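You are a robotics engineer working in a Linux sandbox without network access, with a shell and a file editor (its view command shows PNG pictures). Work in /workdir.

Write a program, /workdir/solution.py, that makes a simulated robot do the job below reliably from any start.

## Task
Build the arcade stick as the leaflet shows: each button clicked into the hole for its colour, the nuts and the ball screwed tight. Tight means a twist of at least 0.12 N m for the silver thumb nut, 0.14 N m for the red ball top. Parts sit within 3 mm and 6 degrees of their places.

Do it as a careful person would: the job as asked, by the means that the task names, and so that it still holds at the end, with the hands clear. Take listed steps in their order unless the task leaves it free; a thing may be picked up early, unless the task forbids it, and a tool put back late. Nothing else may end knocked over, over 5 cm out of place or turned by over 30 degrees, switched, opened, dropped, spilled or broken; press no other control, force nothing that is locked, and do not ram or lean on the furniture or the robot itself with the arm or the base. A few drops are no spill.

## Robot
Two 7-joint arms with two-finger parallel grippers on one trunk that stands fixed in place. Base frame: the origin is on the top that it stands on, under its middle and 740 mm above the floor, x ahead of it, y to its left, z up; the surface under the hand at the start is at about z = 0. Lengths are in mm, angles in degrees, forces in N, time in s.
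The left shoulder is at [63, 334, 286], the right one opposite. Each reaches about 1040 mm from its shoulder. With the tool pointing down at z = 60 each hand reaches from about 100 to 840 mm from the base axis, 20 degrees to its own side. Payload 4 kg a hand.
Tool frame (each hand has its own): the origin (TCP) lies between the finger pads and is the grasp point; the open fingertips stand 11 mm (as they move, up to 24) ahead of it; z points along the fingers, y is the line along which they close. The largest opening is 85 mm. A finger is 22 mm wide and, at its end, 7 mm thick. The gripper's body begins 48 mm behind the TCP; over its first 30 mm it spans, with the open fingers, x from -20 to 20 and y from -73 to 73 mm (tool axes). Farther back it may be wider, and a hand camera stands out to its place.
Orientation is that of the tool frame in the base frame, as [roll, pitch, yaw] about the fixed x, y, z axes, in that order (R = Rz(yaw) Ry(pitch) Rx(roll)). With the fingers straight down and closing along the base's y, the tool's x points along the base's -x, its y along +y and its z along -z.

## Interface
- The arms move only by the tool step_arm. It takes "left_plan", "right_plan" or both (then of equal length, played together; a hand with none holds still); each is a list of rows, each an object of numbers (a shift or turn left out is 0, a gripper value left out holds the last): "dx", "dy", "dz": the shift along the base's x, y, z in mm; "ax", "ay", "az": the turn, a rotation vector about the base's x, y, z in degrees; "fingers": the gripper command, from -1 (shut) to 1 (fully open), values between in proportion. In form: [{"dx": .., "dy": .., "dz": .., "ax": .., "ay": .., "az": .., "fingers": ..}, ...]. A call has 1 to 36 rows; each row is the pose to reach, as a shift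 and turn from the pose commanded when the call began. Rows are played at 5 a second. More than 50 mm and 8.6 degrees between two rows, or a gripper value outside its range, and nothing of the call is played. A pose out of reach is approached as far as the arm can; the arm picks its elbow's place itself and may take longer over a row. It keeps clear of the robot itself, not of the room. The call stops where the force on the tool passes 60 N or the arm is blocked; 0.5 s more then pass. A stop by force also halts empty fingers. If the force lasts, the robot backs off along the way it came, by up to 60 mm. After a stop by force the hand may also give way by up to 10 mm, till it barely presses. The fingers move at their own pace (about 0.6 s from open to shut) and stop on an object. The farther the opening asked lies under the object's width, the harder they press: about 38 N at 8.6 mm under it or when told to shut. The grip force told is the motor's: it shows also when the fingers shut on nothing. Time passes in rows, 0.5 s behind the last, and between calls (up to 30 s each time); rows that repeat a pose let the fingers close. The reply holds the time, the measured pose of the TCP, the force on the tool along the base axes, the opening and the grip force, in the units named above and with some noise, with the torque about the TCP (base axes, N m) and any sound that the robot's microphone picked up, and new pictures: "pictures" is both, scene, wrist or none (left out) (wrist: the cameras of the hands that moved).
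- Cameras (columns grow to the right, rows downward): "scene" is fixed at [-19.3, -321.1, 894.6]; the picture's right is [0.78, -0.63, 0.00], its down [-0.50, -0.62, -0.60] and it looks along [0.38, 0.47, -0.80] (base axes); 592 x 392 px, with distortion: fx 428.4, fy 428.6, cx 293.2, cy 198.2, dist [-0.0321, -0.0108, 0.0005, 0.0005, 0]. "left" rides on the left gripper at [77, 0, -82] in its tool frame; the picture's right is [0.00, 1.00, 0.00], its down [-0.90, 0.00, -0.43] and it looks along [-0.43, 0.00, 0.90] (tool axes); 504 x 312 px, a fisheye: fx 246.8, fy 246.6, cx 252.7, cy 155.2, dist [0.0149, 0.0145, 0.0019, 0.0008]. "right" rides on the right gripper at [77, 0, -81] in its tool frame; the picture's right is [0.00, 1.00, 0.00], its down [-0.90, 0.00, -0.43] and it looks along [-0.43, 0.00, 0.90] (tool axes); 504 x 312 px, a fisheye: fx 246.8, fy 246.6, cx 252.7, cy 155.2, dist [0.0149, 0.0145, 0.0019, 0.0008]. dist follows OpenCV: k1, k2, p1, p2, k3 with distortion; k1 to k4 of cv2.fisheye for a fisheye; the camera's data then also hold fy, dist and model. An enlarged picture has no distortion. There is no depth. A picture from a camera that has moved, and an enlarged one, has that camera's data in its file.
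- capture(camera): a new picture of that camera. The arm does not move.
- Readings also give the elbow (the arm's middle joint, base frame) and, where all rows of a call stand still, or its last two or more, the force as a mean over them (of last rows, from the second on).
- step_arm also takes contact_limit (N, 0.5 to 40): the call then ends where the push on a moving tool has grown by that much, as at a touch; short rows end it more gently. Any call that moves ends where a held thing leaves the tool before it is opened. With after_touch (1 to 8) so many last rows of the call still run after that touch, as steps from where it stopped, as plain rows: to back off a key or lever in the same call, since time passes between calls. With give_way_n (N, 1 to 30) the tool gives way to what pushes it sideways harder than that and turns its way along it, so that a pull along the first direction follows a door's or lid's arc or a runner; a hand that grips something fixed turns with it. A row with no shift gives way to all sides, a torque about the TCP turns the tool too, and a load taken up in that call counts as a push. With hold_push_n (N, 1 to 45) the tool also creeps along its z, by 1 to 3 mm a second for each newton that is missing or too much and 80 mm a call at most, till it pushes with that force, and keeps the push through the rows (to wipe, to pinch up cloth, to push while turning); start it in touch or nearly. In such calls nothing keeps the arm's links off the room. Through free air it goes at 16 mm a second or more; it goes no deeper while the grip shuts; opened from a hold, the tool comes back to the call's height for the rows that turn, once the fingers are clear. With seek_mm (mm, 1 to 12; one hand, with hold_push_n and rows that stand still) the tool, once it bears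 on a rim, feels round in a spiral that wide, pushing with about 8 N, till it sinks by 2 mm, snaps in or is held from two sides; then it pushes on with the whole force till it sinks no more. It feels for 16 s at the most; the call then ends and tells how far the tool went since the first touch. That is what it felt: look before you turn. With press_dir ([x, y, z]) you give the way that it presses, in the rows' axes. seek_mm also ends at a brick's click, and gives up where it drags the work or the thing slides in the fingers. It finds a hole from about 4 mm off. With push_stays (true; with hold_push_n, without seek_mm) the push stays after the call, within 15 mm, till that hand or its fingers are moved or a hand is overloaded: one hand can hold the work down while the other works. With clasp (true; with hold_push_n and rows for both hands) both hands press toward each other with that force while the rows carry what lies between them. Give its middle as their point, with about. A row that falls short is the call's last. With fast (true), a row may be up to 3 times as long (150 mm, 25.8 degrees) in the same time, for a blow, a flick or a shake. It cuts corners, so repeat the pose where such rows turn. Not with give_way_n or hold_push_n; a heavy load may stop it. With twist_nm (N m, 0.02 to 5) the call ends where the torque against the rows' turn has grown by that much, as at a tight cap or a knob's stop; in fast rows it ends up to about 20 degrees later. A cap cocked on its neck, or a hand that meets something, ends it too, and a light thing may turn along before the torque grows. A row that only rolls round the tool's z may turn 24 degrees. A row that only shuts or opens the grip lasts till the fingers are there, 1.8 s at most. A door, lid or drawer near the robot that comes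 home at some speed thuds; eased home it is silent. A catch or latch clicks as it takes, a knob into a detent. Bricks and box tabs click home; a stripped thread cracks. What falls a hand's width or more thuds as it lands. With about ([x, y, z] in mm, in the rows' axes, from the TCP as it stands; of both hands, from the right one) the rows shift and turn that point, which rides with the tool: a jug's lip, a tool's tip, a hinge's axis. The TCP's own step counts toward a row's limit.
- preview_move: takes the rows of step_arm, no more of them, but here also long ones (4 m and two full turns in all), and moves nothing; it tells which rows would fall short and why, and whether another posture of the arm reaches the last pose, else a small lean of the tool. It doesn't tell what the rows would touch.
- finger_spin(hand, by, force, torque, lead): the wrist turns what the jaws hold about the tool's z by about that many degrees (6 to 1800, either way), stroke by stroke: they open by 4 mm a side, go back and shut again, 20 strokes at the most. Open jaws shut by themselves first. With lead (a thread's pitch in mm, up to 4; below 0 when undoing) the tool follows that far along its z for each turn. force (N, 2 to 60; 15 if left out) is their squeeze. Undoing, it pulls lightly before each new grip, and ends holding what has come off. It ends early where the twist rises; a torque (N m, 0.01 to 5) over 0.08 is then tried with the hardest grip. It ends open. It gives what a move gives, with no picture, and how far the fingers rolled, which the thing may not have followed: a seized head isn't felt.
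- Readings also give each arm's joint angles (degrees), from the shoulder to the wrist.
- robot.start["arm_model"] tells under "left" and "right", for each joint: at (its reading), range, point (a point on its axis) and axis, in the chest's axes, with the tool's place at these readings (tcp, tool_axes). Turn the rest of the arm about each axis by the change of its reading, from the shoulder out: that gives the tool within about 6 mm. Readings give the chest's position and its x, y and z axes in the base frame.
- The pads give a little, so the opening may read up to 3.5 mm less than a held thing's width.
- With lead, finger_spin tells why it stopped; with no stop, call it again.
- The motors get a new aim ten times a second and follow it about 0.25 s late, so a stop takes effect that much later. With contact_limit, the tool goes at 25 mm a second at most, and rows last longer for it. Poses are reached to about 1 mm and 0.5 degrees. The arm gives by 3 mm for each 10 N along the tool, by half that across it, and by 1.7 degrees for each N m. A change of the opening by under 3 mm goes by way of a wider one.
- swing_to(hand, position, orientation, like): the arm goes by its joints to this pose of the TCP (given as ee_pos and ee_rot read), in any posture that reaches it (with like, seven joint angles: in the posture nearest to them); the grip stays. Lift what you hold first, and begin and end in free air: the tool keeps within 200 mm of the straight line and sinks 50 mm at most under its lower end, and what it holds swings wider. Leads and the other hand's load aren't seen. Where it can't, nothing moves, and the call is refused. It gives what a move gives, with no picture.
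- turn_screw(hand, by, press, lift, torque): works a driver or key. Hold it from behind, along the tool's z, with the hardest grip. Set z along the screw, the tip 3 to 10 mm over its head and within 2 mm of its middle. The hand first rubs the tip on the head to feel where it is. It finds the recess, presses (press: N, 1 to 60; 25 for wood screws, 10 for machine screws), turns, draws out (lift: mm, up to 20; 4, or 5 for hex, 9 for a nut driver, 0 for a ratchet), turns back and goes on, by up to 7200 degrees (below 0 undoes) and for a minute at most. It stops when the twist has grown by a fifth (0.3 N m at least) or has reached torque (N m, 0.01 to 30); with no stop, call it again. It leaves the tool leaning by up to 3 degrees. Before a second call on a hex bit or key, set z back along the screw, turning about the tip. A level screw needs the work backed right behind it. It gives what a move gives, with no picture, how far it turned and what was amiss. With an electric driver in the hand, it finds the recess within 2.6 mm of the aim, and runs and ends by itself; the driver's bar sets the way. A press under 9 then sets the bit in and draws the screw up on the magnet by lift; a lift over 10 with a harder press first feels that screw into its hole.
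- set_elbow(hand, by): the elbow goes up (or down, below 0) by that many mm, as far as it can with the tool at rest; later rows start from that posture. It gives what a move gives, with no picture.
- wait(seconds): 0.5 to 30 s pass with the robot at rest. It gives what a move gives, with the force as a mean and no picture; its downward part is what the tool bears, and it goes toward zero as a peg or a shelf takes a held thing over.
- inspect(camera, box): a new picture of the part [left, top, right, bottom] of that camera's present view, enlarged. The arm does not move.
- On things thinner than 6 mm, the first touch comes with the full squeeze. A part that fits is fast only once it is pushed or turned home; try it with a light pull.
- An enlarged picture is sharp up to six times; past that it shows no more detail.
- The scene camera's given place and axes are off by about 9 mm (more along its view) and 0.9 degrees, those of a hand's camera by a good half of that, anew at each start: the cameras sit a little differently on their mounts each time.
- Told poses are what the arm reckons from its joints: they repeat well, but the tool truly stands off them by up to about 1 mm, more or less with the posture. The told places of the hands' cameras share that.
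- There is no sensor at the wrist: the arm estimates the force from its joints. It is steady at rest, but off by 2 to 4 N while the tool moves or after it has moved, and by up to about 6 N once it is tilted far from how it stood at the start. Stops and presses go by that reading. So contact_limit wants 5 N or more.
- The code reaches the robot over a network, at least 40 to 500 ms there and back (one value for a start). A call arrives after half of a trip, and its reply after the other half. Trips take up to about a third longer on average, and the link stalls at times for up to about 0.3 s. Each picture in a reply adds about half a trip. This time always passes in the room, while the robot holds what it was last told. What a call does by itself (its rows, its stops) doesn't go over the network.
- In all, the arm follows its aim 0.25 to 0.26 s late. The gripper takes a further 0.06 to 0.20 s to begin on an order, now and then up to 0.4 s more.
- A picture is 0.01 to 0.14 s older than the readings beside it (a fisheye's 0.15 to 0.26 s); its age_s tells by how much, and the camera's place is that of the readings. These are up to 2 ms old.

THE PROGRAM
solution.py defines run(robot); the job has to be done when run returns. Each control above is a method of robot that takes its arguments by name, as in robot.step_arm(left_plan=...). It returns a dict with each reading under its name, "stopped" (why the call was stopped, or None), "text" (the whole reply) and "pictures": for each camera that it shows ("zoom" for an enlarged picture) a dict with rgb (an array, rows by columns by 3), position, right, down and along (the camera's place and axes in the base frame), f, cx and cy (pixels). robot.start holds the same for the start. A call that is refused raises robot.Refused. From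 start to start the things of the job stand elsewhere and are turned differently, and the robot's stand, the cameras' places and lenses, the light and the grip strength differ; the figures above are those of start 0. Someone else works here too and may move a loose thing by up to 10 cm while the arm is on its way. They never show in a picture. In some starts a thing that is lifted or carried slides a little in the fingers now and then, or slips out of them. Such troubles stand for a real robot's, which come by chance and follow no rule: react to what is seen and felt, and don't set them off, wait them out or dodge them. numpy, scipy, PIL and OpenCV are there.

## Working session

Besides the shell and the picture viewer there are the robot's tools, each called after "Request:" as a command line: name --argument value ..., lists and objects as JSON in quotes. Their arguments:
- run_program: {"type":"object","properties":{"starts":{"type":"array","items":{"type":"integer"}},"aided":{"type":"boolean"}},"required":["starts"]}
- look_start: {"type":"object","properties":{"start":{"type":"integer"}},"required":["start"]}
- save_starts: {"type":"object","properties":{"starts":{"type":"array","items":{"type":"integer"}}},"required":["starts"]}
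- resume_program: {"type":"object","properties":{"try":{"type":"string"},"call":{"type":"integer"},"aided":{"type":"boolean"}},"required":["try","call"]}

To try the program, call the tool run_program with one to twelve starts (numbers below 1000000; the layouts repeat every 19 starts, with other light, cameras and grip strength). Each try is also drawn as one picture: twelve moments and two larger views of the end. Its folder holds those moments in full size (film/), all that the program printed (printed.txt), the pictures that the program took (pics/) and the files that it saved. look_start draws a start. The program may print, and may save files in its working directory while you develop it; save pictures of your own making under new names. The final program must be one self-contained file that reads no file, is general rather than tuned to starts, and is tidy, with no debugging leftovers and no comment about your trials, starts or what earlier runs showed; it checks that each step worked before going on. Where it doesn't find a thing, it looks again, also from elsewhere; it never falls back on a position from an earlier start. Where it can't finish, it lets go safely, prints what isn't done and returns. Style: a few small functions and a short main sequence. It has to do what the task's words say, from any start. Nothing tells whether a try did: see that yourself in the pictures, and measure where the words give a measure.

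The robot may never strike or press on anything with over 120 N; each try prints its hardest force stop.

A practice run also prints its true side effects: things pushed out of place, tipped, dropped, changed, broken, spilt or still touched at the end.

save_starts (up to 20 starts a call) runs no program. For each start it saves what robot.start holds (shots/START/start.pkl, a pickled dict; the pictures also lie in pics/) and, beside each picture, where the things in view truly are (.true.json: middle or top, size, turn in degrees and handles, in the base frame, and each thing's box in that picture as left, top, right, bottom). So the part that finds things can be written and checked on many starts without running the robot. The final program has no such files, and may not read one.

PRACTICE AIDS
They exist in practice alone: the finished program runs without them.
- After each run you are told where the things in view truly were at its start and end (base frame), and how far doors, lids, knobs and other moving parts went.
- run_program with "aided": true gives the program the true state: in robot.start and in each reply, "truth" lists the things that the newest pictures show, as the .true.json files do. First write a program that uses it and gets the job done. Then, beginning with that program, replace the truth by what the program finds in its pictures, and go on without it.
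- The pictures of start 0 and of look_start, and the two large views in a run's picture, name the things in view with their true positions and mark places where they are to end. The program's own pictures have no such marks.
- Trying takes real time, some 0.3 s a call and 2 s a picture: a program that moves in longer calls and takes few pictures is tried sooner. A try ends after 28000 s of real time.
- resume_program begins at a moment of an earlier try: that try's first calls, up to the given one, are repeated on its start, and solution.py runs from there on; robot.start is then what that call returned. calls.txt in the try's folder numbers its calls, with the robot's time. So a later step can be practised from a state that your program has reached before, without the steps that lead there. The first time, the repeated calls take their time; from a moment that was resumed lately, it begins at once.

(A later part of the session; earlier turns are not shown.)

```bash
cd /workdir && cat dev/s1_*.py dev/s2_*.py
```

```text
"""Builds the arcade stick as its leaflet shows. Lengths are in mm, angles in degrees."""
from collections import namedtuple
from itertools import permutations, product
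from types import SimpleNamespace

import cv2
import numpy as np
from scipy.ndimage import gaussian_filter1d
from scipy.optimize import least_squares, linear_sum_assignment
from scipy.spatial.transform import Rotation

UP = np.array([0.0, 0.0, 1.0])


class Setback(Exception):
    """A step went wrong, and may be tried again."""


class NoWay(Setback):
    """The arm has no way to a pose."""


class Unfinished(Exception):
    """The job cannot be carried on."""


# ---------------------------------------------------------------- geometry

def frame(shift=(0, 0, 0), turn=(0, 0, 0)):
    """The 4 x 4 pose with this shift and rotation vector."""
    pose = np.eye(4)
    pose[:3, :3] = Rotation.from_rotvec(turn, degrees=True).as_matrix()
    pose[:3, 3] = shift
    return pose


def apply(pose, points):
    return np.asarray(points, float) @ pose[:3, :3].T + pose[:3, 3]


def turn_of(pose):
    return Rotation.from_matrix(pose[:3, :3]).as_rotvec(degrees=True)


def bearing(vector):
    return np.degrees(np.arctan2(vector[1], vector[0]))


def towards(angle):
    return np.array([np.cos(np.radians(angle)), np.sin(np.radians(angle)), 0.0])


def wrap(angle):
    return (angle + 180) % 360 - 180


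def unit(vectors):
    return vectors / (np.linalg.norm(vectors, axis=-1, keepdims=True) + 1e-9)


def gap(a, b):
    """Distance in the plane of the table."""
    return float(np.hypot(a[0] - b[0], a[1] - b[1]))


def spread(points, distance):
    """The points in their order, but for those within this distance of one that is kept."""
    kept = []
    for point in points:
        if all(gap(point, other) > distance for other in kept):
            kept.append(point)
    return kept


def grid(reach, step):
    x, y = np.meshgrid(*[np.arange(-reach, reach + step / 2, step)] * 2)
    return np.c_[x.ravel(), y.ravel(), np.zeros(x.size)]


def tool_pose(point, heading, lean=0):
    """Fingers down, the hand camera looking towards the heading; a lean takes the wrist back."""
    return frame(point, (0, 0, heading)) @ frame(turn=(0, 180 - lean, 0))


def raised(pose, by):
    return frame(by * UP) @ pose


def heading_of(pose):
    return bearing(pose[:3, 1]) - 90


# An outline has one row for each point: its place, its tangent (the outside lies to
# the right), and +1 or -1 where the outside is known to be the brighter or darker side.

def rim(centre, radius, contrast=0, count=32):
    angles = np.linspace(0, 2 * np.pi, count, endpoint=False)
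    out = np.c_[np.cos(angles), np.sin(angles), np.zeros(count)]
    return np.c_[np.add(centre, radius * out), np.cross(UP, out), np.full(count, contrast)]


def circle(centre, radius):
    return rim(centre, radius)[:, :3]


def flanks(eye, x, y, radius, low, high, contrast=0, count=6):
    """The two sides of an upright cylinder as seen from the eye."""
    axis = np.c_[np.full(count, x), np.full(count, y), np.linspace(low, high, count)]
    right = unit(np.cross([x - eye[0], y - eye[1], 0], UP))
    return np.vstack([np.c_[axis + side * radius * right, np.tile(side * UP, (count, 1)),
                            np.full(count, contrast)] for side in (1, -1)])


def moved(pose, outline):
    return np.c_[apply(pose, outline[:, :3]), outline[:, 3:6] @ pose[:3, :3].T, outline[:, 6]]


def posed(shape, pose):
    """A shape gives the outline that an eye sees. This is the same shape, put at a pose."""
    return lambda eye: moved(pose, shape(apply(np.linalg.inv(pose), eye)))


def turned_shape(stack, bore=0.0):
    """The shape of a stack of upright cylinders (radius, low, high)."""
    def shape(eye):
        outline = np.vstack([rim((0, 0, z), radius) for radius, *ends in stack for z in ends]
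                            + [flanks(eye, 0, 0, radius, low + 1, high - 1, 0, int(high - low) // 3)
                               for radius, low, high in stack])
        ray = eye - outline[:, :3]
        nearest = -(outline[:, :2] * ray[:, :2]).sum(1) / (ray[:, :2] ** 2).sum(1)
        seen = np.abs((outline[:, 3:6] * unit(ray)).sum(1)) < 0.85
        for radius, *ends in stack:
            first, last = np.sort([np.maximum((z - outline[:, 2]) / ray[:, 2], 0) for z in ends], 0)
            passes = outline[:, :2] + np.clip(nearest, first, last)[:, None] * ray[:, :2]
            seen &= (last == first) | (np.linalg.norm(passes, axis=1) > radius - 0.1)
        return np.vstack([outline[seen], rim((0, 0, stack[-1][2] * (eye[2] > 0)), bore, -1, 16 if bore else 0)])
    return shape


def ball_shape(radius, height):
    def shape(eye):
        sight = eye - height * UP
        share = radius / np.linalg.norm(sight)
        facing = frame(height * UP, Rotation.align_vectors(sight, UP)[0].as_rotvec(degrees=True))
        return moved(facing, rim(share * radius * UP, radius * np.sqrt(1 - share ** 2), 0, 48))
    return shape


# ---------------------------------------------------------------- pictures

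class View:
    """An enlarged picture with the fingers and their load blanked out.

    The camera holds what is known of it: how it sits on its mount, and the colour it gives to white.
    """

    def __init__(self, picture, camera, blanks):
        self.camera, self.told = camera, frame(picture["position"])
        self.told[:3, :3] = Rotation.from_matrix(np.c_[picture["right"], picture["down"], picture["along"]]).as_matrix()
        self.focal, self.middle = picture["f"], np.array([picture["cx"], picture["cy"]])
        self.image = cv2.GaussianBlur(np.sqrt(picture["rgb"].astype(np.float32) / 255), (0, 0), 0.8)
        self.blank_out(blanks)

    def blank_out(self, bodies):
        self.fields = {}
        for corners in bodies:
            pixels = np.clip(self.pixels(corners), -5000, 5000).astype(np.int32)
            cv2.fillConvexPoly(self.image, cv2.convexHull(pixels), (np.nan,) * 3)

    @property
    def pose(self):
        return self.told @ self.camera.mount

    @property
    def eye(self):
        return self.pose[:3, 3]

    def pixels(self, points):
        local = (points - self.eye) @ self.pose[:3, :3]
        return self.middle + self.focal * local[..., :2] / np.maximum(local[..., 2:], 1e-3)

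    def support(self, outline, shifts, grain):
        """How well the picture's edges follow the outline at each shift (up to 1); NaN out of sight."""
        if len(shifts) > 400:
            return np.concatenate([self.support(outline, some, grain) for some in np.array_split(shifts, 2)])
        distance = np.linalg.norm(outline[:, :3].mean(0) + shifts.mean(0) - self.eye)
        blur = max(1, round(grain * self.focal / distance))
        if blur not in self.fields:
            self.fields[blur] = edge_field(self.image, blur)
        points = shifts[:, None] + outline[:, :3]
        start = self.pixels(points)
        x, y = np.moveaxis(unit(self.pixels(points + outline[:, 3:6]) - start), 2, 0)
        fit = (sample(self.fields[blur], start) * np.dstack([y * y - x * x, -2 * x * y])).sum(2)
        seen = np.isfinite(fit).mean(1)
        return np.where(seen > 0.6, np.nan_to_num(fit).mean(1) / np.maximum(seen, 0.9), np.nan)

    def edges(self, outline, reach):
        """For each outline point: the best edge within reach, its normal, and whether it is clear."""
        start = self.pixels(outline[:, :3])
        along = unit(self.pixels(outline[:, :3] + 0.1 * outline[:, 3:6]) - start)
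        normal = np.c_[-along[:, 1], along[:, 0]]
        span = max(2.5, reach * self.focal / np.linalg.norm(outline[:, :3].mean(0) - self.eye))
        steps = np.arange(-int(2 * span) - 1, int(2 * span) + 2) / 2
        profile = sample(self.image, start[:, None] + steps[:, None] * normal[:, None])
        slope = gaussian_filter1d(profile, 1.0, axis=1, order=1, mode="nearest")
        contrast = outline[:, 6:]
        power = np.where(contrast != 0, contrast * slope.sum(2), np.abs(slope).sum(2))
        seen = np.isfinite(power).all(1)
        power = np.nan_to_num(power)
        best = (power * (1 - 0.5 * (steps / span) ** 2))[:, 1:-1].argmax(1) + 1
        before, peak, after = (power[np.arange(len(best)), best + i] for i in (-1, 0, 1))
        between = np.clip(0.5 * (before - after) / np.minimum(before - 2 * peak + after, -1e-9), -1, 1)
        found = start + (steps[best] + between / 2)[:, None] * normal
        return found, normal, seen & (peak > 0.012) & (np.abs(between) < 1), seen


def sample(image, pixels):
    pixels = pixels.astype(np.float32)
    return cv2.remap(image, pixels[..., 0], pixels[..., 1], cv2.INTER_LINEAR,
                     borderMode=cv2.BORDER_CONSTANT, borderValue=(np.nan,) * 4)


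def edge_field(image, blur):
    """At each pixel the edge's normal, at twice its angle: of length 1 where the edge is clear."""
    image = cv2.GaussianBlur(image, (0, 0), 0.6 * blur)
    dx, dy = (cv2.Sobel(image, cv2.CV_32F, i, 1 - i, scale=blur / 8) for i in (1, 0))
    field = np.dstack([(dx * dx - dy * dy).sum(2), (2 * dx * dy).sum(2)])
    return field / ((dx * dx + dy * dy).sum(2, keepdims=True) + 0.012 ** 2)


def outline_in(view, shape, pose):
    return shape(apply(np.linalg.inv(pose), view.eye))


FLAT, FREE = (0, 1, 5), (0, 1, 2, 3, 4, 5)


def align(views, shape, pose, free, reaches):
    """Fits a shape's pose to the pictures' edges along the free axes.

    Returns the pose and the share of the outline in sight that lies on edges.
    """
    for reach in reaches:
        start, matches, total = pose, [], 0
        for view in views:
            outline = outline_in(view, shape, pose)
            found, normal, clear, seen = view.edges(moved(pose, outline), reach)
            matches.append((view, outline[clear, :3], found[clear], normal[clear]))
            total += seen.sum()

        def update(change):
            step = np.zeros(6)
            step[list(free)] = change
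            return start @ frame(step[:3], step[3:])

        def misses(change):
            trial = update(change)
            return np.concatenate([((view.pixels(apply(trial, points)) - found) * normal).sum(1)
                                   for view, points, found, normal in matches] + [0.05 * change])

        change = least_squares(misses, np.zeros(len(free)), loss="cauchy", f_scale=max(1, reach)).x
        pose, error = update(change), np.abs(misses(change)[:-len(change)])
    near = max(1.2, 0.5 * views[0].focal / np.linalg.norm(pose[:3, 3] - views[0].eye))
    return pose, (error < near).sum() / max(total, 30)


def search_near(views, shape, pose, shifts, grain, yaws=(0,)):
    """The best of these shifts and turns of a shape's pose, and its support."""
    best = (pose, -1.0)
    for yaw in yaws:
        turned = pose @ frame(turn=(0, 0, yaw))
        scores = np.array([view.support(moved(turned, outline_in(view, shape, turned)), shifts, grain)
                           for view in views])
        score = np.nansum(scores, 0) / np.maximum(np.isfinite(scores).sum(0), 1)
        if score.max() > best[1]:
            best = (frame(shifts[score.argmax()]) @ turned, score.max())
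    return best


def search_plate(view, drawing, height):
    """Where the drawing of a flat thing (4 mm a pixel) best matches the picture, and how well."""
    def features(image):
        greenness = image[..., 1] - (image[..., 0] + image[..., 2]) / 2
        return cv2.GaussianBlur(np.dstack([image.mean(2), 4 * greenness]).astype(np.float32), (0, 0), 0.8)

    centre = view.eye + view.pose[:3, 2] * (view.eye[2] - height) / -view.pose[2, 2]
    u, v = np.meshgrid(*[np.arange(-480, 480, 4.0)] * 2)
    picture, pattern, best = features(view.image), features(drawing), (None, -1.0)
    for yaw in range(0, 360, 4):
        plane = frame(centre, (0, 0, yaw))
        flat = sample(picture, view.pixels(apply(plane, np.dstack([u, v, 0 * u]))))
        flat = np.where(np.isnan(flat), np.nanmean(picture, (0, 1)) + 0.01 * np.sin(u, dtype=np.float32)[..., None], flat)
        _, score, _, corner = cv2.minMaxLoc(cv2.matchTemplate(flat, pattern, cv2.TM_CCOEFF_NORMED))
        if score > best[1]:
            x, y = 4 * np.array(corner) + 2 * np.array(drawing.shape[1::-1]) - 482
            best = (plane @ frame((x, y, 0)), score)
    return best


def fit_mount(views, shape, pose):
    """Finds how a camera sits on its mount from its views of one flat thing. Returns as align does."""
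    camera, points = views[0].camera, shape(1000 * UP)[:, :3]
    guesses = [search_near([view], shape, pose, grid(26, 2), 2, range(-6, 7, 2))[0] for view in views]

    def update(change):
        camera.mount = frame(change[:3], change[3:6])
        return pose @ frame((*change[6:8], 0), change[8] * UP)

    def misses(change):
        places = apply(update(change), points)
        return np.concatenate([(view.pixels(places) - pixels).ravel()
                               for view, pixels in zip(views, seen)] + [change[:3], 6 * change[3:6]])

    for free in ((0, 1, 2, 5), FREE):
        seen = [view.pixels(apply(align([view], shape, guess, free, (2, 1, 1))[0], points))
                for view, guess in zip(views, guesses)]
        guesses = [update(least_squares(misses, np.zeros(9)).x)] * len(views)
    return align(views, shape, guesses[0], FLAT, (1, 1))
```

```bash
cd /workdir && cat dev/s3_*.py dev/s4_*.py
```

```text
# ---------------------------------------------------------------- the kit
# Places are given in the frame of the panel's top face, with the lever towards -x.

LEVER = (-80, -8)
STUDS = [(x, y) for x in (-111, 111) for y in (-71, 71)]
HOLES = {"black": [(x, 62) for x in (-60, -20, 20, 60)],
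         "red": [(-20, 6), (-20, -35)], "yellow": [(20, 18), (20, -23)],
         "green": [(60, 18), (60, -23)], "blue": [(100, 12), (100, -29)]}
BORES = ([(*hole, 12 if colour == "black" else 15) for colour in HOLES for hole in HOLES[colour]]
         + [(*LEVER, 12)])
PANEL_ON_RAILS, PANEL_ON_CASE, PANEL_THICKNESS = 18.0, 52.0, 4.0


def sides(x, y, z, half_x, half_y, contrast, count=16):
    """The four straight sides of a level rectangle."""
    return [moved(frame((x, y, z), (0, 0, yaw)),
                  np.array([[t, -half, 0, 1, 0, 0, contrast] for t in np.linspace(10 - run, run - 10, count)]))
            for yaw, run, half in ((0, half_x, half_y), (90, half_y, half_x),
                                   (180, half_x, half_y), (270, half_y, half_x))]


def near_rims(eye, bores):
    """The rims of the holes on the eye's side, where their walls do not show."""
    rims = [rim((x, y, 0), radius - 0.1, 1) for x, y, radius in bores]
    return [ring[np.cross(ring[:, 3:6], UP)[:, :2] @ unit(eye[:2] - bore[:2]) > -0.1] for ring, bore in zip(rims, bores)]


def panel_shape(eye):
    return np.vstack(near_rims(eye, BORES))


def case_shape(eye):
    studs = [flanks(eye, x, y, 2.5, -0.5, 8.5, -1, 8) for x, y in STUDS]
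    return np.vstack(studs + [flanks(eye, *LEVER, 4.5, 7, 29), flanks(eye, *LEVER, 2.9, 35, 40)])


def case_outline(eye):
    rims = sides(0, 0, -PANEL_THICKNESS, 125, 85, 0)
    return np.vstack(rims + sides(40, -5, -43.7, 65, 42, 0) + sides(*LEVER, -13, 31, 31, 0))


def drawings():
    """Rough top views of the panel and the case on the table, for searching."""
    x, y = np.meshgrid(np.arange(-132, 133, 4), np.arange(-92, 93, 4))
    plate = (abs(x) < 125) & (abs(y) < 85)
    panel, case = np.empty((2, *x.shape, 3), np.float32)
    panel[:], case[:] = (0.55, 0.5, 0.45), (0.7, 0.6, 0.52)
    panel[plate], case[plate] = 0.9, 0.42
    panel[(abs(x + 3) < 94) & (abs(y + 70) < 3)] = (0.85, 0.55, 0.55)
    for hole_x, hole_y, radius in BORES:
        panel[np.hypot(x - hole_x, y - hole_y) < radius] = 0.45
    case[(abs(x - 36) < 59) & (abs(y + 4) < 38)] = (0.42, 0.68, 0.52)
    case[(abs(x - LEVER[0]) < 30) & (abs(y - LEVER[1]) < 30)] = 0.62
    return panel, case


Kind = namedtuple("Kind", [
    "name", "shape", "colour", "seats",
    "ring",     # radius and height of its clearest edge
    "par",      # the support that its shape has in a fair picture
    "feet",     # heights at which its foot may stand: on the table or on the holder
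    "tilts",    # the tilts at which it may come to rest after a fall
    "height",
    "width",    # where it is gripped
    "tips",     # height of the fingertips over its foot
    "entry",    # height of its foot over the panel where it first meets its seat,
    "rest",     # where it is let go,
    "home",     # and where it is to end
    "thread"])  # its pitch and the torque to tighten it with (N m), or None
Part = namedtuple("Part", "kind point")


def button(colour):
    bore, seen_as, par = (12, "grey", 0.68) if colour == "black" else (15, colour, 0.83)
    shape = turned_shape([(bore - 4.4, 0, 8.4), (bore - 0.3, 11.6, 24), (bore + 1.5, 24, 27), (bore - 3.2, 28, 33)])
    return Kind(f"{colour} button", shape, seen_as, HOLES[colour], ring=(bore + 1.5, 26.7), par=par, feet=(0,),
                tilts=(80, 130, 180), height=34, width=2 * bore + 3, tips=20, entry=0, rest=-16, home=-24, thread=None)


NUT = Kind("thumb nut", turned_shape([(7, 0, 3), (9.8, 3, 13)], 2.75), "grey", STUDS, ring=(9.8, 13), par=0.86,
           feet=(0,), tilts=(44, 90, 180), height=13, width=19.6, tips=2, entry=11.5, rest=4.5, home=0,
           thread=(0.8, 0.22))
BUTTONS = [button(colour) for colour in HOLES]
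SLEEVE = Kind("sleeve", turned_shape([(7, 0, 42)], 5), "grey", [LEVER], ring=(6, 42), par=0.78, feet=(0, 6),
              tilts=(90,), height=42, width=14, tips=20, entry=42, rest=-12, home=-12, thread=None)
DISC = Kind("dust disc", turned_shape([(19, 0, 2)], 7.5), "grey", [LEVER], ring=(19, 2), par=0.76, feet=(0, 14),
            tilts=(), height=2, width=38, tips=-5, entry=42, rest=7, home=0, thread=None)
BALL = Kind("ball top", ball_shape(17.5, 15.5), "red", [LEVER], ring=(18, 15.5), par=0.9, feet=(0, 6),
            tilts=(), height=33, width=35, tips=5.5, entry=42, rest=38, home=32, thread=(1.0, 0.26))
KINDS = [NUT, *BUTTONS, SLEEVE, DISC, BALL]


def fitted_shape(kind):
    """The shape of what shows of a part above the panel, in the frame of its seat."""
    def shape(eye):
        outline = posed(kind.shape, frame(kind.home * UP))(eye)
        return outline[outline[:, 2] > -0.1]
    return shape


def lie_of(kind, tilt):
    """The pose of a part that rests on the table with its middle over the origin and its top tilted towards -x."""
    pose = frame(turn=(0, -tilt, 0)) @ frame(-kind.height / 2 * UP)
    return raised(pose, -posed(kind.shape, pose)(np.array([0, 500, -50]))[:, 2].min())


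def corners_of(kind, pose):
    return apply(pose, np.vstack([circle(z * UP, kind.ring[0])[::4] for z in (0, kind.height)]))


def middle_of(kind, pose):
    return apply(pose, kind.height / 2 * UP)


def top_shape(fitted):
    """The shape of the seated panel with these parts in it: its edges, and the holes that are still open."""
    holes = [bore for bore in BORES if all(gap(bore, part.point) > 1 for part in fitted)]
    return lambda eye: np.vstack(sides(0, 0, 0, 125, 85, -1, 50) + near_rims(eye, holes))

# ---------------------------------------------------------------- finding parts

CELL, TALL = 1.5, 1000.0
CELLS = np.stack(np.meshgrid(np.arange(-160, 800, CELL), np.arange(-460, 640, CELL), [0.0]), -1)[:, :, 0]
HUES = {"red": 3, "wood": 50, "yellow": 86, "green": 150, "blue": -135}


def white_of(views):
    """The colour of the brightest things in the views that are not overexposed."""
    colours = np.vstack([view.image.reshape(-1, 3)[::7] for view in views])
    colours = colours[colours.max(1) < 0.98]
    return np.median(colours[colours.min(1) > np.percentile(colours.min(1), 90)], 0)


def tints_of(colours):
    """The logarithms of red over green and of green over blue, along the first axis; nought for white."""
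    return np.moveaxis(-2 * np.diff(np.log(colours + 0.02)), -1, 0)


def colour_of(views, kind, pose, pale):
    """The colour of a part at this pose, told by its hue. Spots that are dark, or as pale as this, are grey."""
    radius, height = kind.ring
    spots = apply(pose, [circle(up * height * UP, out * radius) for out, up in ((0.8, 1), (0.55, 0.6))])
    seen = np.vstack([sample(view.image, view.pixels(spots)) / view.camera.white for view in views]).reshape(-1, 3)
    seen = seen[seen.min(1) < 1]
    tints = tints_of(seen)
    tinted = np.hypot(*tints) * np.clip(4 * seen.max(1) - 0.6, 0, 1) > pale
    hues = np.abs(wrap(bearing(tints)[tinted, None] - list(HUES.values()))).argmin(1)
    votes = np.bincount(hues, minlength=len(HUES)) * [2, 1, 2, 2, 2]
    return list(HUES)[votes.argmax()] if votes.max() > (~tinted).sum() else "grey"


def ring_fit(view, radius, height):
    """How well a level ring fits the picture over each cell, give or take a cell."""
    span = int(radius / CELL) + 2
    x, y = np.meshgrid(*[CELL * np.arange(-span, span + 1)] * 2)
    weight = np.exp(-((np.hypot(x, y) - radius) / CELL) ** 2)
    field = np.nan_to_num(edge_field(sample(view.image, view.pixels(CELLS + height * UP)), 1))
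    fit = sum(cv2.filter2D(field[..., i], -1, weight * wave(2 * np.arctan2(y, x)))
              for i, wave in enumerate((np.cos, np.sin)))
    return cv2.dilate(fit / weight.sum(), np.ones((3, 3)))


def rings(views, radius, height, least=0.45):
    """The cells over which at least two views show this ring, the clearest first."""
    fits = np.sort([ring_fit(view, radius, height) for view in views], 0)
    fit = cv2.GaussianBlur(fits[-2:].mean(0), (0, 0), 1)
    peaks = (fit == cv2.dilate(fit, np.ones((7, 7)))) & (fit > least)
    return CELLS[peaks][np.argsort(-fit[peaks])]


def likeness(views, kind, point):
    """How well the views of a place, but for the worst few, agree with the kind's shape: up to 1."""
    pose = frame(point)
    scores = np.array([view.support(moved(pose, outline_in(view, kind.shape, pose)), grid(2, 1), 1) for view in views])
    scores = scores[np.isfinite(scores).all(1)] / kind.par
    if len(scores) < 2:
        return 0.0
    scores = np.minimum(scores[np.argsort(scores.max(1))[len(scores) // 3:]], 1)
    return 0.7 * scores.max(1).mean() + 0.3 * scores.mean(0).max()


def sightings(views, kinds):
    """Everything in the views that looks like a part of these kinds, with its likeness."""
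    places, found = {}, []
    for kind in kinds:
        for foot in kind.feet:
            ring = kind.ring[0], kind.ring[1] + foot
            if ring not in places:
                places[ring] = rings(views, *ring)
            found += [(likeness(views, kind, point), Part(kind, point)) for point in places[ring] + foot * UP
                      if colour_of(views, kind, frame(point), 0.22) == kind.colour]
    return sorted([pair for pair in found if pair[0] > 0.68], key=lambda pair: -pair[0])


def share_out(found, wanted):
    """The sightings that best make up the wanted kinds; each spot holds one part at most."""
    spots, choices = [], {}
    for score, part in found:
        spot = next((i for i, point in enumerate(spots) if gap(point, part.point) < 22), len(spots))
        spots += [part.point] * (spot == len(spots))
        choices.setdefault((part.kind.name, spot), (score, part))
    table = [[choices.get((kind.name, spot), (0, None)) for spot in range(len(spots))] for kind in wanted]
    scores = np.reshape([score for line in table for score, _ in line], (len(wanted), len(spots)))
    return [table[i][j][1] for i, j in zip(*linear_sum_assignment(scores, maximize=True)) if scores[i, j]]


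def pinpoint(views, kind, points):
    """The exact place of a part that close views show near one of the points, and its likeness there."""
    pose = max((search_near(views, kind.shape, frame(point), grid(8, 1), 0.8) for point in points),
               key=lambda match: match[1])[0]
    pose, quality = align(views, kind.shape, pose, (0, 1), (2, 1, 0.7))
    support = search_near(views, kind.shape, pose, grid(0.5, 0.5), 0.8)[1] / kind.par
    alike = colour_of(views, kind, pose, 0.4) == kind.colour
    return pose[:3, 3], support * min(1, 0.5 + quality) * alike


def identify(view, part):
    """The part that a close view shows where this one was thought to be, or None."""
    kinds = [kind for kind in KINDS if kind.colour == part.kind.colour]
    matches = [pinpoint([view], kind, [part.point if kind is part.kind else (*part.point[:2], kind.feet[-1])])
               for kind in kinds]
    best = int(np.argmax([score + 0.1 * (kind is part.kind) for kind, (_, score) in zip(kinds, matches)]))
    return Part(kinds[best], matches[best][0]) if matches[best][1] > 0.78 else None


def find_lie(views, kind, point):
    """How a part of this kind rests near a point, going by the views: its likeness, its tilt and its pose."""
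    lies = []
    for tilt in (0, *kind.tilts):
        shape, yaws = posed(kind.shape, lie_of(kind, tilt)), range(0, 360, 12 if tilt % 180 else 360)
        guesses = [search_near(views, shape, frame(point), grid(16, 2), 1.5, [yaw]) for yaw in yaws]
        for place, _ in sorted(guesses, key=lambda guess: -guess[1])[:4]:
            place = align(views, shape, place, FLAT, (2, 1, 0.7))[0]
            support = search_near(views, shape, place, grid(0.5, 0.5), 0.8)[1] / kind.par
            pose = place @ lie_of(kind, tilt)
            lies.append((support * (colour_of(views, kind, pose, 0.3) == kind.colour), tilt, pose))
    bias = {0: 0.8, 180: 1.1} if kind is NUT else {}     # only a faint edge tells a nut's underside from its top
    return max(lies, key=lambda lie: lie[0] * bias.get(lie[1], 1))


def relief_of(view):
    """For each cell the lowest height at which the view shows bare wood behind it, so free air."""
    warm, yellow = tints_of(cv2.GaussianBlur(view.image, (0, 0), 0.8) / view.camera.white)
    wood = (warm > 0.12) & (0.4 * warm < yellow) & (yellow < 1.6 * warm)
    wood = cv2.morphologyEx(wood.astype(np.float32), cv2.MORPH_OPEN, np.ones((7, 7)))
    relief = np.full(CELLS.shape[:2], TALL, np.float32)
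    for height in (300, 250, 200, 160, 130, 100, 80, 60, 45, 30, 15, 0):
        relief[sample(wood, view.pixels(CELLS + height * UP)) > 0.9] = height
    return relief
```

```bash
cd /workdir && cat dev/s5_*.py dev/s6_*.py
```

```text
# ---------------------------------------------------------------- arms

SIDE = {"left": 1, "right": -1}
OPEN = 85.0
UPPER_ARM, FOREARM, WRIST = 420.8, 314.4, 309.5
CRUISE = 170.0          # a height of the TCP at which anything held clears the work
CAMERA_IN_TOOL = frame((76.8, 0, -82.1), (0, -25.5, 0)) @ frame(turn=(0, 0, 90))


def tip_reach(opening):
    """How far the fingertips stand ahead of the TCP; the fingers swing on parallel links."""
    return np.sqrt(57.0 ** 2 - (opening / 2 - 5.5) ** 2) - 33.0


def finger_corners(opening):
    """The corners of each finger in the tool's frame."""
    profile = [(12, 0, 0), (12, 9, 0), (12, 0, 38), (18, 36, 55)]
    return [[(x, side * (opening / 2 + out), tip_reach(opening) + 1 - up) for half, out, up in profile
             for x in (-half, half)] for side in (1, -1)]


def hull(opening):
    """Points on the outside of the fingers, the gripper's body, its camera and the wrist."""
    profile = [(0, 0), (7, 0), (15, 10), (24, 25), (32, 40), (38, 55)]
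    fingers = [(x, side * min(opening / 2 + out, 73), tip_reach(opening) - up)
               for out, up in profile for x in (-11, 0, 11) for side in (1, -1)]
    body = [(x * side, y, z) for x, z in ((20, -55), (30, -80)) for side in (1, -1) for y in (-70, -45, 0, 45, 70)]
    camera = [(x, y, -66) for x in (55, 78, 100) for y in (-25, 0, 25)]
    wrist = [circle((0, 0, z), radius)[::4] for radius, z in ((58, -110), (58, -150), (50, -200), (50, -250))]
    return np.vstack([fingers, body, camera, *wrist])


def plumb(pose):
    """Where the TCP would be if the tool hung straight down from the wrist of this pose."""
    return apply(pose, -WRIST * UP) - WRIST * UP


def euler(axes, angles):
    return Rotation.from_euler(axes, angles, degrees=True)


def row(shift=(0, 0, 0), turn=(0, 0, 0)):
    return dict(zip(("dx", "dy", "dz", "ax", "ay", "az"), map(float, (*shift, *turn))))


class Hand:
    """One arm with its gripper and camera. Both hands share one dict of readings."""

    def __init__(self, robot, name, readings):
        self.robot, self.name, self.readings = robot, name, readings
        self.shoulder = np.add(robot.start["chest position"], [*robot.start["arm_model"][name]["point"][0][:2], 0])
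        self.lens = robot.start["pictures"][name]
        self.camera = SimpleNamespace(mount=np.eye(4), white=np.ones(3, np.float32))
        self.aim = self.pose
        self.load = np.empty((0, 3))      # the corners of what it holds, in the tool's frame
        self.grasp = None                 # how it holds a loose part
        self.snags = []                   # poses that it found no free way to
        self.parked = False

    def call(self, control, **arguments):
        reply = getattr(self.robot, control)(**arguments)
        self.readings.update(reply)
        self.aim = self.pose
        if len(self.load) and self.opening < 4:
            self.load, self.grasp = np.empty((0, 3)), None
            raise Setback(f"the {self.name} hand lost what it held")
        return reply

    def read(self, what):
        return self.readings[f"{self.name}_{what}"]

    @property
    def pose(self):
        pose = frame(self.read("ee_pos"))
        pose[:3, :3] = euler("xyz", self.read("ee_rot")).as_matrix()
        return pose

    @property
    def point(self):
        return self.pose[:3, 3]

    @property
    def opening(self):
        return self.read("gripper_width")

    def ceiling(self, point):
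        """The greatest height of the TCP over this place, fingers down."""
        return np.sqrt(max(731 ** 2 - gap(point, self.shoulder) ** 2, 0)) - 24

    def reaches(self, point):
        """Whether the TCP gets to this point from above, without the elbow leaning out backwards."""
        nearest = max(np.sqrt(max(246 ** 2 - (point[2] + 24) ** 2, 0)), 165 + 0.4 * point[2])
        return gap(point, self.shoulder) > nearest and self.ceiling(point) > max(point[2], 135)

    def snagged_at(self, pose, within=15):
        return any(gap(pose[:3, 3], snag[:3, 3]) < within and np.linalg.norm(turn_of(pose @ np.linalg.inv(snag))) < 10
                   for snag in self.snags)

    def attains(self, pose):
        """Whether the hand gets down to this pose, with the wrist clear of its stops and of the walls."""
        low, high = self.posture(pose)[4:], self.posture(self.over(pose))[4:]
        return (self.reaches(plumb(pose)) and abs(plumb(pose)[1]) < 490 and not self.snagged_at(pose)
                and (np.abs([low, high, high - low]) < (150, 115, 165)).all())

    def posture(self, pose):
        """The seven angles of the arm at a pose: elbow up, and drawn in from the side, where a wall may stand."""
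        wrist, side = apply(pose, -WRIST * UP) - self.shoulder, SIDE[self.name]
        azimuth = bearing(wrist) - side * np.clip(side * bearing(wrist) + 5, 0, 30)
        ahead = wrist @ towards(azimuth)
        cosine = (wrist @ wrist + UPPER_ARM ** 2 - FOREARM ** 2) / (2 * UPPER_ARM * np.hypot(ahead, wrist[2]))
        pitch = np.degrees(np.arctan2(ahead, wrist[2]) - np.arccos(min(cosine, 1)))
        forearm = euler("ZY", (azimuth, pitch)).inv().apply(wrist) - UPPER_ARM * UP
        elbow = bearing(forearm), np.degrees(np.arccos(unit(forearm)[2]))
        rest = (euler("ZY", (azimuth, pitch)) * euler("ZY", elbow)).inv() * Rotation.from_matrix(pose[:3, :3] * (-1, -1, 1))
        return np.r_[azimuth, pitch, elbow, rest.as_euler("ZYZ", degrees=True)]

    def wrist(self, pose):
        """The last joint's angle at a pose, anticlockwise from above."""
        return -self.posture(pose)[6]

    def stance(self, point, wrist):
        return tool_pose(point, wrist - self.wrist(tool_pose(point, 0)))

    def ready(self, like):
        """The pose high over its own half of the table, with the wrist turned as at this pose."""
        return self.stance(np.array([360.0, 200 * SIDE[self.name], 380]), np.clip(self.wrist(like), -165, 165))

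    def over(self, pose):
        """The pose for travelling, straight over this one."""
        return raised(pose, min(CRUISE - pose[2, 3], self.ceiling(plumb(pose)) - plumb(pose)[2]))

    def sweep(self, start, goal, points):
        """Where points of the tool pass in a swing."""
        angles = np.linspace(self.posture(start), self.posture(goal), 20)
        upper_arm = euler("ZYZ", angles[:, :3])
        forearm = upper_arm * euler("YZ", angles[:, 3:5])
        tool = forearm * euler("YZ", angles[:, 5:] + (0, 180))
        wrist = self.shoulder + upper_arm.apply(UPPER_ARM * UP) + forearm.apply(FOREARM * UP)
        return wrist[:, None] + (points + WRIST * UP) @ tool.inv().as_matrix()

    def swing(self, goal):
        """Goes to a pose by the joints, so that the elbow's place is known."""
        side = SIDE[self.name]
        like = self.posture(goal) * (-side, 1, side, 1, side, 1, side)
        angles = Rotation.from_matrix(goal[:3, :3]).as_euler("xyz", degrees=True)
        try:
            stopped = self.call("swing_to", hand=self.name, position=goal[:3, 3].tolist(), orientation=angles.tolist(),
                                like=like.tolist())["stopped"]
        except self.robot.Refused as refusal:
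            raise NoWay(f"no way for the {self.name} arm: {refusal}") from None
        if stopped:
            raise Setback(stopped)

    def play(self, rows, **options):
        """Plays rows and keeps track of the commanded pose; returns whether they were played to the end."""
        last = [rows[-1].get(key, 0) for key in ("dx", "dy", "dz", "ax", "ay", "az")]
        aim = frame(self.aim[:3, 3] + last[:3], last[3:]) @ frame(turn=turn_of(self.aim))
        ended = not self.call("step_arm", **{f"{self.name}_plan": rows}, **options)["stopped"]
        if ended and "hold_push_n" not in options:
            self.aim = aim
        return ended

    def way_to(self, goal):
        return goal[:3, 3] - self.aim[:3, 3], turn_of(goal @ np.linalg.inv(self.aim))

    def can_move(self, goal):
        preview = self.robot.preview_move(**{f"{self.name}_plan": [row(*self.way_to(goal))]})
        return "would fall short" not in preview["text"]

    def move(self, goal, step=30.0, opening=None, **options):
        """Goes to a nearby pose along a straight line; returns whether the way was free."""
        shift, turn = self.way_to(goal)
        count = min(int(max(np.linalg.norm(shift) / step, np.linalg.norm(turn) / 8)) + 1, 36)
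        rows = [row(share * shift, share * turn) for share in np.arange(1, count + 1) / count]
        if opening is not None:
            rows[0]["fingers"] = 2 * opening / OPEN - 1
        free = self.play(rows, **options)
        lag = np.linalg.inv(self.aim) @ self.pose
        trust = 0.3 if np.linalg.norm(lag[:3, 3]) < 2 and np.linalg.norm(turn_of(lag)) < 1 else 1
        self.aim = self.aim @ frame(trust * lag[:3, 3], trust * turn_of(lag))
        return free

    def descend(self, goal, step=5.0, opening=None):
        """Goes down where nothing should be in the way, ready to stop at a touch."""
        if not self.move(goal, step, opening, contact_limit=10):
            self.snags.append(goal)
            raise Setback(f"the {self.name} hand met something on its way down")

    def rise(self, opening=None):
        """Goes straight up to the height for travelling, gently at first."""
        if self.point[2] < self.over(self.aim)[2, 3] - 15:
            self.move(raised(self.aim, 15), step=6)
            self.move(self.over(self.aim))
        if opening:
            self.grip(opening)

    def press(self, force, **options):
        self.play([row()] * 3, hold_push_n=force, press_dir=[0, 0, -1], **options)

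    def grip(self, opening):
        self.play([{"fingers": 2 * opening / OPEN - 1}])

    def release(self, opening):
        self.load, self.grasp = np.empty((0, 3)), None
        self.grip(opening)

    def look(self, point, radius, at_load=False):
        """An enlarged picture of everything within the radius of a point."""
        x, y, z = apply(np.linalg.inv(self.pose @ CAMERA_IN_TOOL), point)
        middle = self.lens["f"] * np.arctan2(np.hypot(x, y), z) * unit(np.array([x, y]))
        return self.enlarge(middle, self.lens["f"] * np.arctan2(radius, np.linalg.norm([x, y, z])), at_load)

    def enlarge(self, middle, half, at_load=False):
        size = np.array(self.lens["rgb"].shape[1::-1])
        halves = np.minimum(max(half, 30), size / 2)
        middle = np.clip(np.add(middle, (self.lens["cx"], self.lens["cy"])), halves, size - halves)
        box = [int(round(edge)) for edge in (*(middle - halves), *(middle + halves))]
        blanks = finger_corners(self.opening) + ([self.load] if len(self.load) and not at_load else [])
        picture = self.robot.inspect(camera=self.name, box=box)["pictures"]["zoom"]
        return View(picture, self.camera, [apply(self.pose, corners) for corners in blanks])


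# ---------------------------------------------------------------- the work place

def plate_corners(margin=0):
    return [(x * (125 + margin), y * (85 + margin), 0) for x, y in ((1, 1), (-1, 1), (-1, -1), (1, -1))]


def on_plate(pose, point):
    return (np.abs(apply(np.linalg.inv(pose), point)[:2]) < (130, 90)).all()


def cells_of(points):
    return np.round((np.asarray(points)[..., :2] - CELLS[0, 0, :2]) / CELL).astype(np.int32)


def paint(heights, corners, height):
    cv2.fillConvexPoly(heights, cells_of(corners), float(height))


class Bench:
    """Both hands, and all that is known of the things on the table."""

    def __init__(self, robot):
        readings = dict(robot.start)
        self.hands = [Hand(robot, name, readings) for name in SIDE]
        self.relief = None                  # for each cell, a height above which the air is free
        self.case = self.panel = None       # the pose of the panel's top: when seated, and now
        self.loose, self.fitted = [], []    # parts on the table; parts in the panel, in its frame
        self.refuted = []                   # sightings that a close look did not bear out
        self.last_seen = None               # where to search for a part that has gone astray
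        self.tried = None                   # the part and the seat that a hand last set out for
        self.done = []

    def seats(self, kind):
        """The seats that still wait for a part of this kind."""
        return [np.array([*seat, 0.0]) for seat in kind.seats
                if not any(part.kind is kind and gap(part.point, seat) < 1 for part in self.fitted)]

    def take_relief(self, views, panel):
        """Learns where there is free air from views that show the panel at this pose."""
        self.relief = np.min([relief_of(view) for view in views], 0)
        paint(self.relief, apply(self.case, plate_corners(15)), 0)
        paint(self.relief, apply(panel, plate_corners(15)), PANEL_ON_RAILS - PANEL_THICKNESS)

    def missed(self):
        """The kind of each part that is still needed and whose place is not known."""
        return [kind for kind in KINDS for _ in self.seats(kind)[sum(part.kind is kind for part in self.loose):]]

    def is_vacant(self, point, room):
        """Whether a point is off the case, and this far from the known parts."""
        return not on_plate(self.case, point) and all(gap(point, part.point) > room for part in self.loose)

    def take_stock(self, views, panel):
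        """Adds the upright parts that are still missed from views that show the panel at this pose."""
        def credible(score, part):
            doubted = any(kind is part.kind and gap(point, part.point) < 12 for kind, point in self.refuted)
            return self.is_vacant(part.point, 26) and not on_plate(panel, part.point) and (score > 0.93 or not doubted)

        wanted = self.missed()
        found = sightings(views, [kind for kind in KINDS if kind in wanted])
        self.loose += share_out([sighting for sighting in found if credible(*sighting)], wanted)
        for kind, point in self.loose:
            paint(self.relief, circle(point, kind.ring[0] + 14), 0)

    def may_stray_to(self, point, room):
        """Whether the table was bare at a point, and no known thing is there."""
        column, row = np.clip(cells_of(point), 0, np.array(self.relief.shape[::-1]) - 1)
        return self.relief[row, column] < 20 and self.is_vacant(point, room)

    def strays(self, views, kind):
        """The places where the views show what may be a fallen part of this kind, the likeliest first."""
        for view in views:
            view.blank_out([corners_of(part.kind, frame(part.point)) for part in self.loose])
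        radius = kind.width / 2
        points = [point for point in spread(rings(views, radius, radius - 2, 0.25), 14) if self.may_stray_to(point, 15)
                  and colour_of(views, kind, frame(point + (radius - kind.ring[1]) * UP), 0.3) == kind.colour]
        lies = [find_lie(views, kind, point) for point in points[:22]]
        ranking = np.argsort([0.015 * rank - score for rank, (score, _, _) in enumerate(lies)])
        return spread([points[i] for i in ranking if self.may_stray_to(middle_of(kind, lies[i][2]), 12)], 20)

    def forget(self, part):
        self.loose = [other for other in self.loose if other is not part]

    def solids(self):
        """The outline and the height of each known thing."""
        top = self.case[2, 3]
        solids = [(apply(pose, plate_corners()), pose[2, 3]) for pose in (self.case, self.panel)]
        solids += [(circle(apply(self.case, (*LEVER, 0)), 7), top + 42), (circle((0, 0, 0), 35), TALL)]
        solids += [(circle(apply(self.case, (*stud, 0)), 3), top + 12) for stud in STUDS]
        solids += [(circle(hand.shoulder, 70), TALL) for hand in self.hands]
        solids += [(circle(point, kind.ring[0]), point[2] + kind.height) for kind, point in self.loose]
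        return solids + [(circle(apply(self.case, point), radius), top + kind.home + height)
                         for kind, point in self.fitted for radius, height in (kind.ring, (kind.ring[0] - 4, kind.height))]

    def clash(self):
        """A measure of how far points reach into things. Known things weigh more than the rough relief."""
        known = np.zeros_like(self.relief)
        for corners, height in sorted(self.solids(), key=lambda solid: solid[1]):
            paint(known, corners, height)
        other = cv2.morphologyEx(self.relief, cv2.MORPH_CLOSE, np.ones((7, 7)))
        margin = cv2.getStructuringElement(cv2.MORPH_ELLIPSE, (5, 5))
        maps = [cv2.GaussianBlur(cv2.dilate(heights, margin), (0, 0), blur) for heights, blur in ((known, 1.5), (other, 4))]

        def measure(points):
            columns, rows = np.clip(cells_of(points), 0, np.array(known.shape[::-1]) - 1).reshape(-1, 2).T
            depths = [np.clip(heights[rows, columns] - points[..., 2].ravel(), 0, 15).sum() for heights in maps]
            return 4 * depths[0] + depths[1]
        return measure

    def route(self, hand, goal):
        """The poses to swing through to a goal: a point between is added if the direct way is not clear."""
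        if self.relief is None:
            return [goal]
        clash, points, start = self.clash(), np.vstack([hull(hand.opening), hand.load]), hand.pose

        def cost(way):
            return sum(clash(hand.sweep(a, b, points)) + 0.3 * np.linalg.norm(a[:3, 3] - b[:3, 3]) + 50
                       + abs(hand.wrist(a) - hand.wrist(b)) for a, b in zip([start] + way, way))

        ways = [[goal]]
        if clash(hand.sweep(start, goal, points)) > 50:
            between = np.vstack([grid(240, 60) + (360, 100 * SIDE[hand.name], height) for height in (CRUISE, 260)])
            ways += [[hand.stance(point, wrist), goal] for point in filter(hand.reaches, between)
                     for wrist in (hand.wrist(start), hand.wrist(goal))]
        return min(ways, key=cost)

    def travel(self, hand, goal):
        """Swings a hand to a pose, if need be by way of its ready pose."""
        self.call_up(hand)
        for stops in ([goal], [hand.ready(goal), goal]):
            try:
                for stop in stops:
                    for pose in self.route(hand, stop):
                        hand.swing(pose)
                return
            except NoWay:
                continue
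        hand.snags.append(goal)
        raise NoWay(f"the {hand.name} arm finds no way")

    def stand_ready(self, hand):
        ready = hand.ready(hand.pose)
        if np.linalg.norm(ready[:3, 3] - hand.point) > 20:
            for pose in [ready] if hand.parked else self.route(hand, ready):
                hand.swing(pose)
        hand.parked = False

    def call_up(self, hand):
        """Gives the table over to this hand: the other arm goes up out of the way."""
        for other in self.hands:
            if other is not hand and not other.parked:
                self.stand_ready(other)
                azimuth = -8 * SIDE[other.name]
                perch = frame(other.shoulder + 420 * towards(azimuth) + 435 * UP, azimuth * UP)
                other.swing(perch @ frame(turn=(0, -45, 0)) @ tool_pose((0, 0, 0), other.wrist(other.pose) + 180))
                other.parked = True
        if hand.parked:
            self.stand_ready(hand)

    def view_from(self, hand, station, wrist, target, radius):
        """A view of a target from the free pose nearest to a station."""
        clash, points = self.clash(), np.vstack([hull(hand.opening), hand.load])
        points_near = sorted(filter(hand.reaches, grid(250, 25) + station), key=lambda point: gap(point, station))
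        poses = [hand.stance(point, wrist) for point in points_near[:80]]
        poses = [pose for pose in poses if not hand.snagged_at(pose, 40)]
        if not poses:
            raise Setback(f"the {hand.name} hand cannot get a view")
        self.travel(hand, min(poses, key=lambda pose: clash(apply(pose, points)) + gap(pose[:3, 3], station)))
        return hand.look(target, radius)

    def views_round(self, hand, target, stations, radius):
        """Views of a target from over it; each station is a way ahead of it, a height and a turn of the wrist."""
        order = -1 if hand.wrist(hand.pose) > (stations[0][2] + stations[-1][2]) / 2 else 1
        return [self.view_from(hand, target + (ahead, 0, height), wrist, target, radius)
                for ahead, height, wrist in stations[::order]]
```

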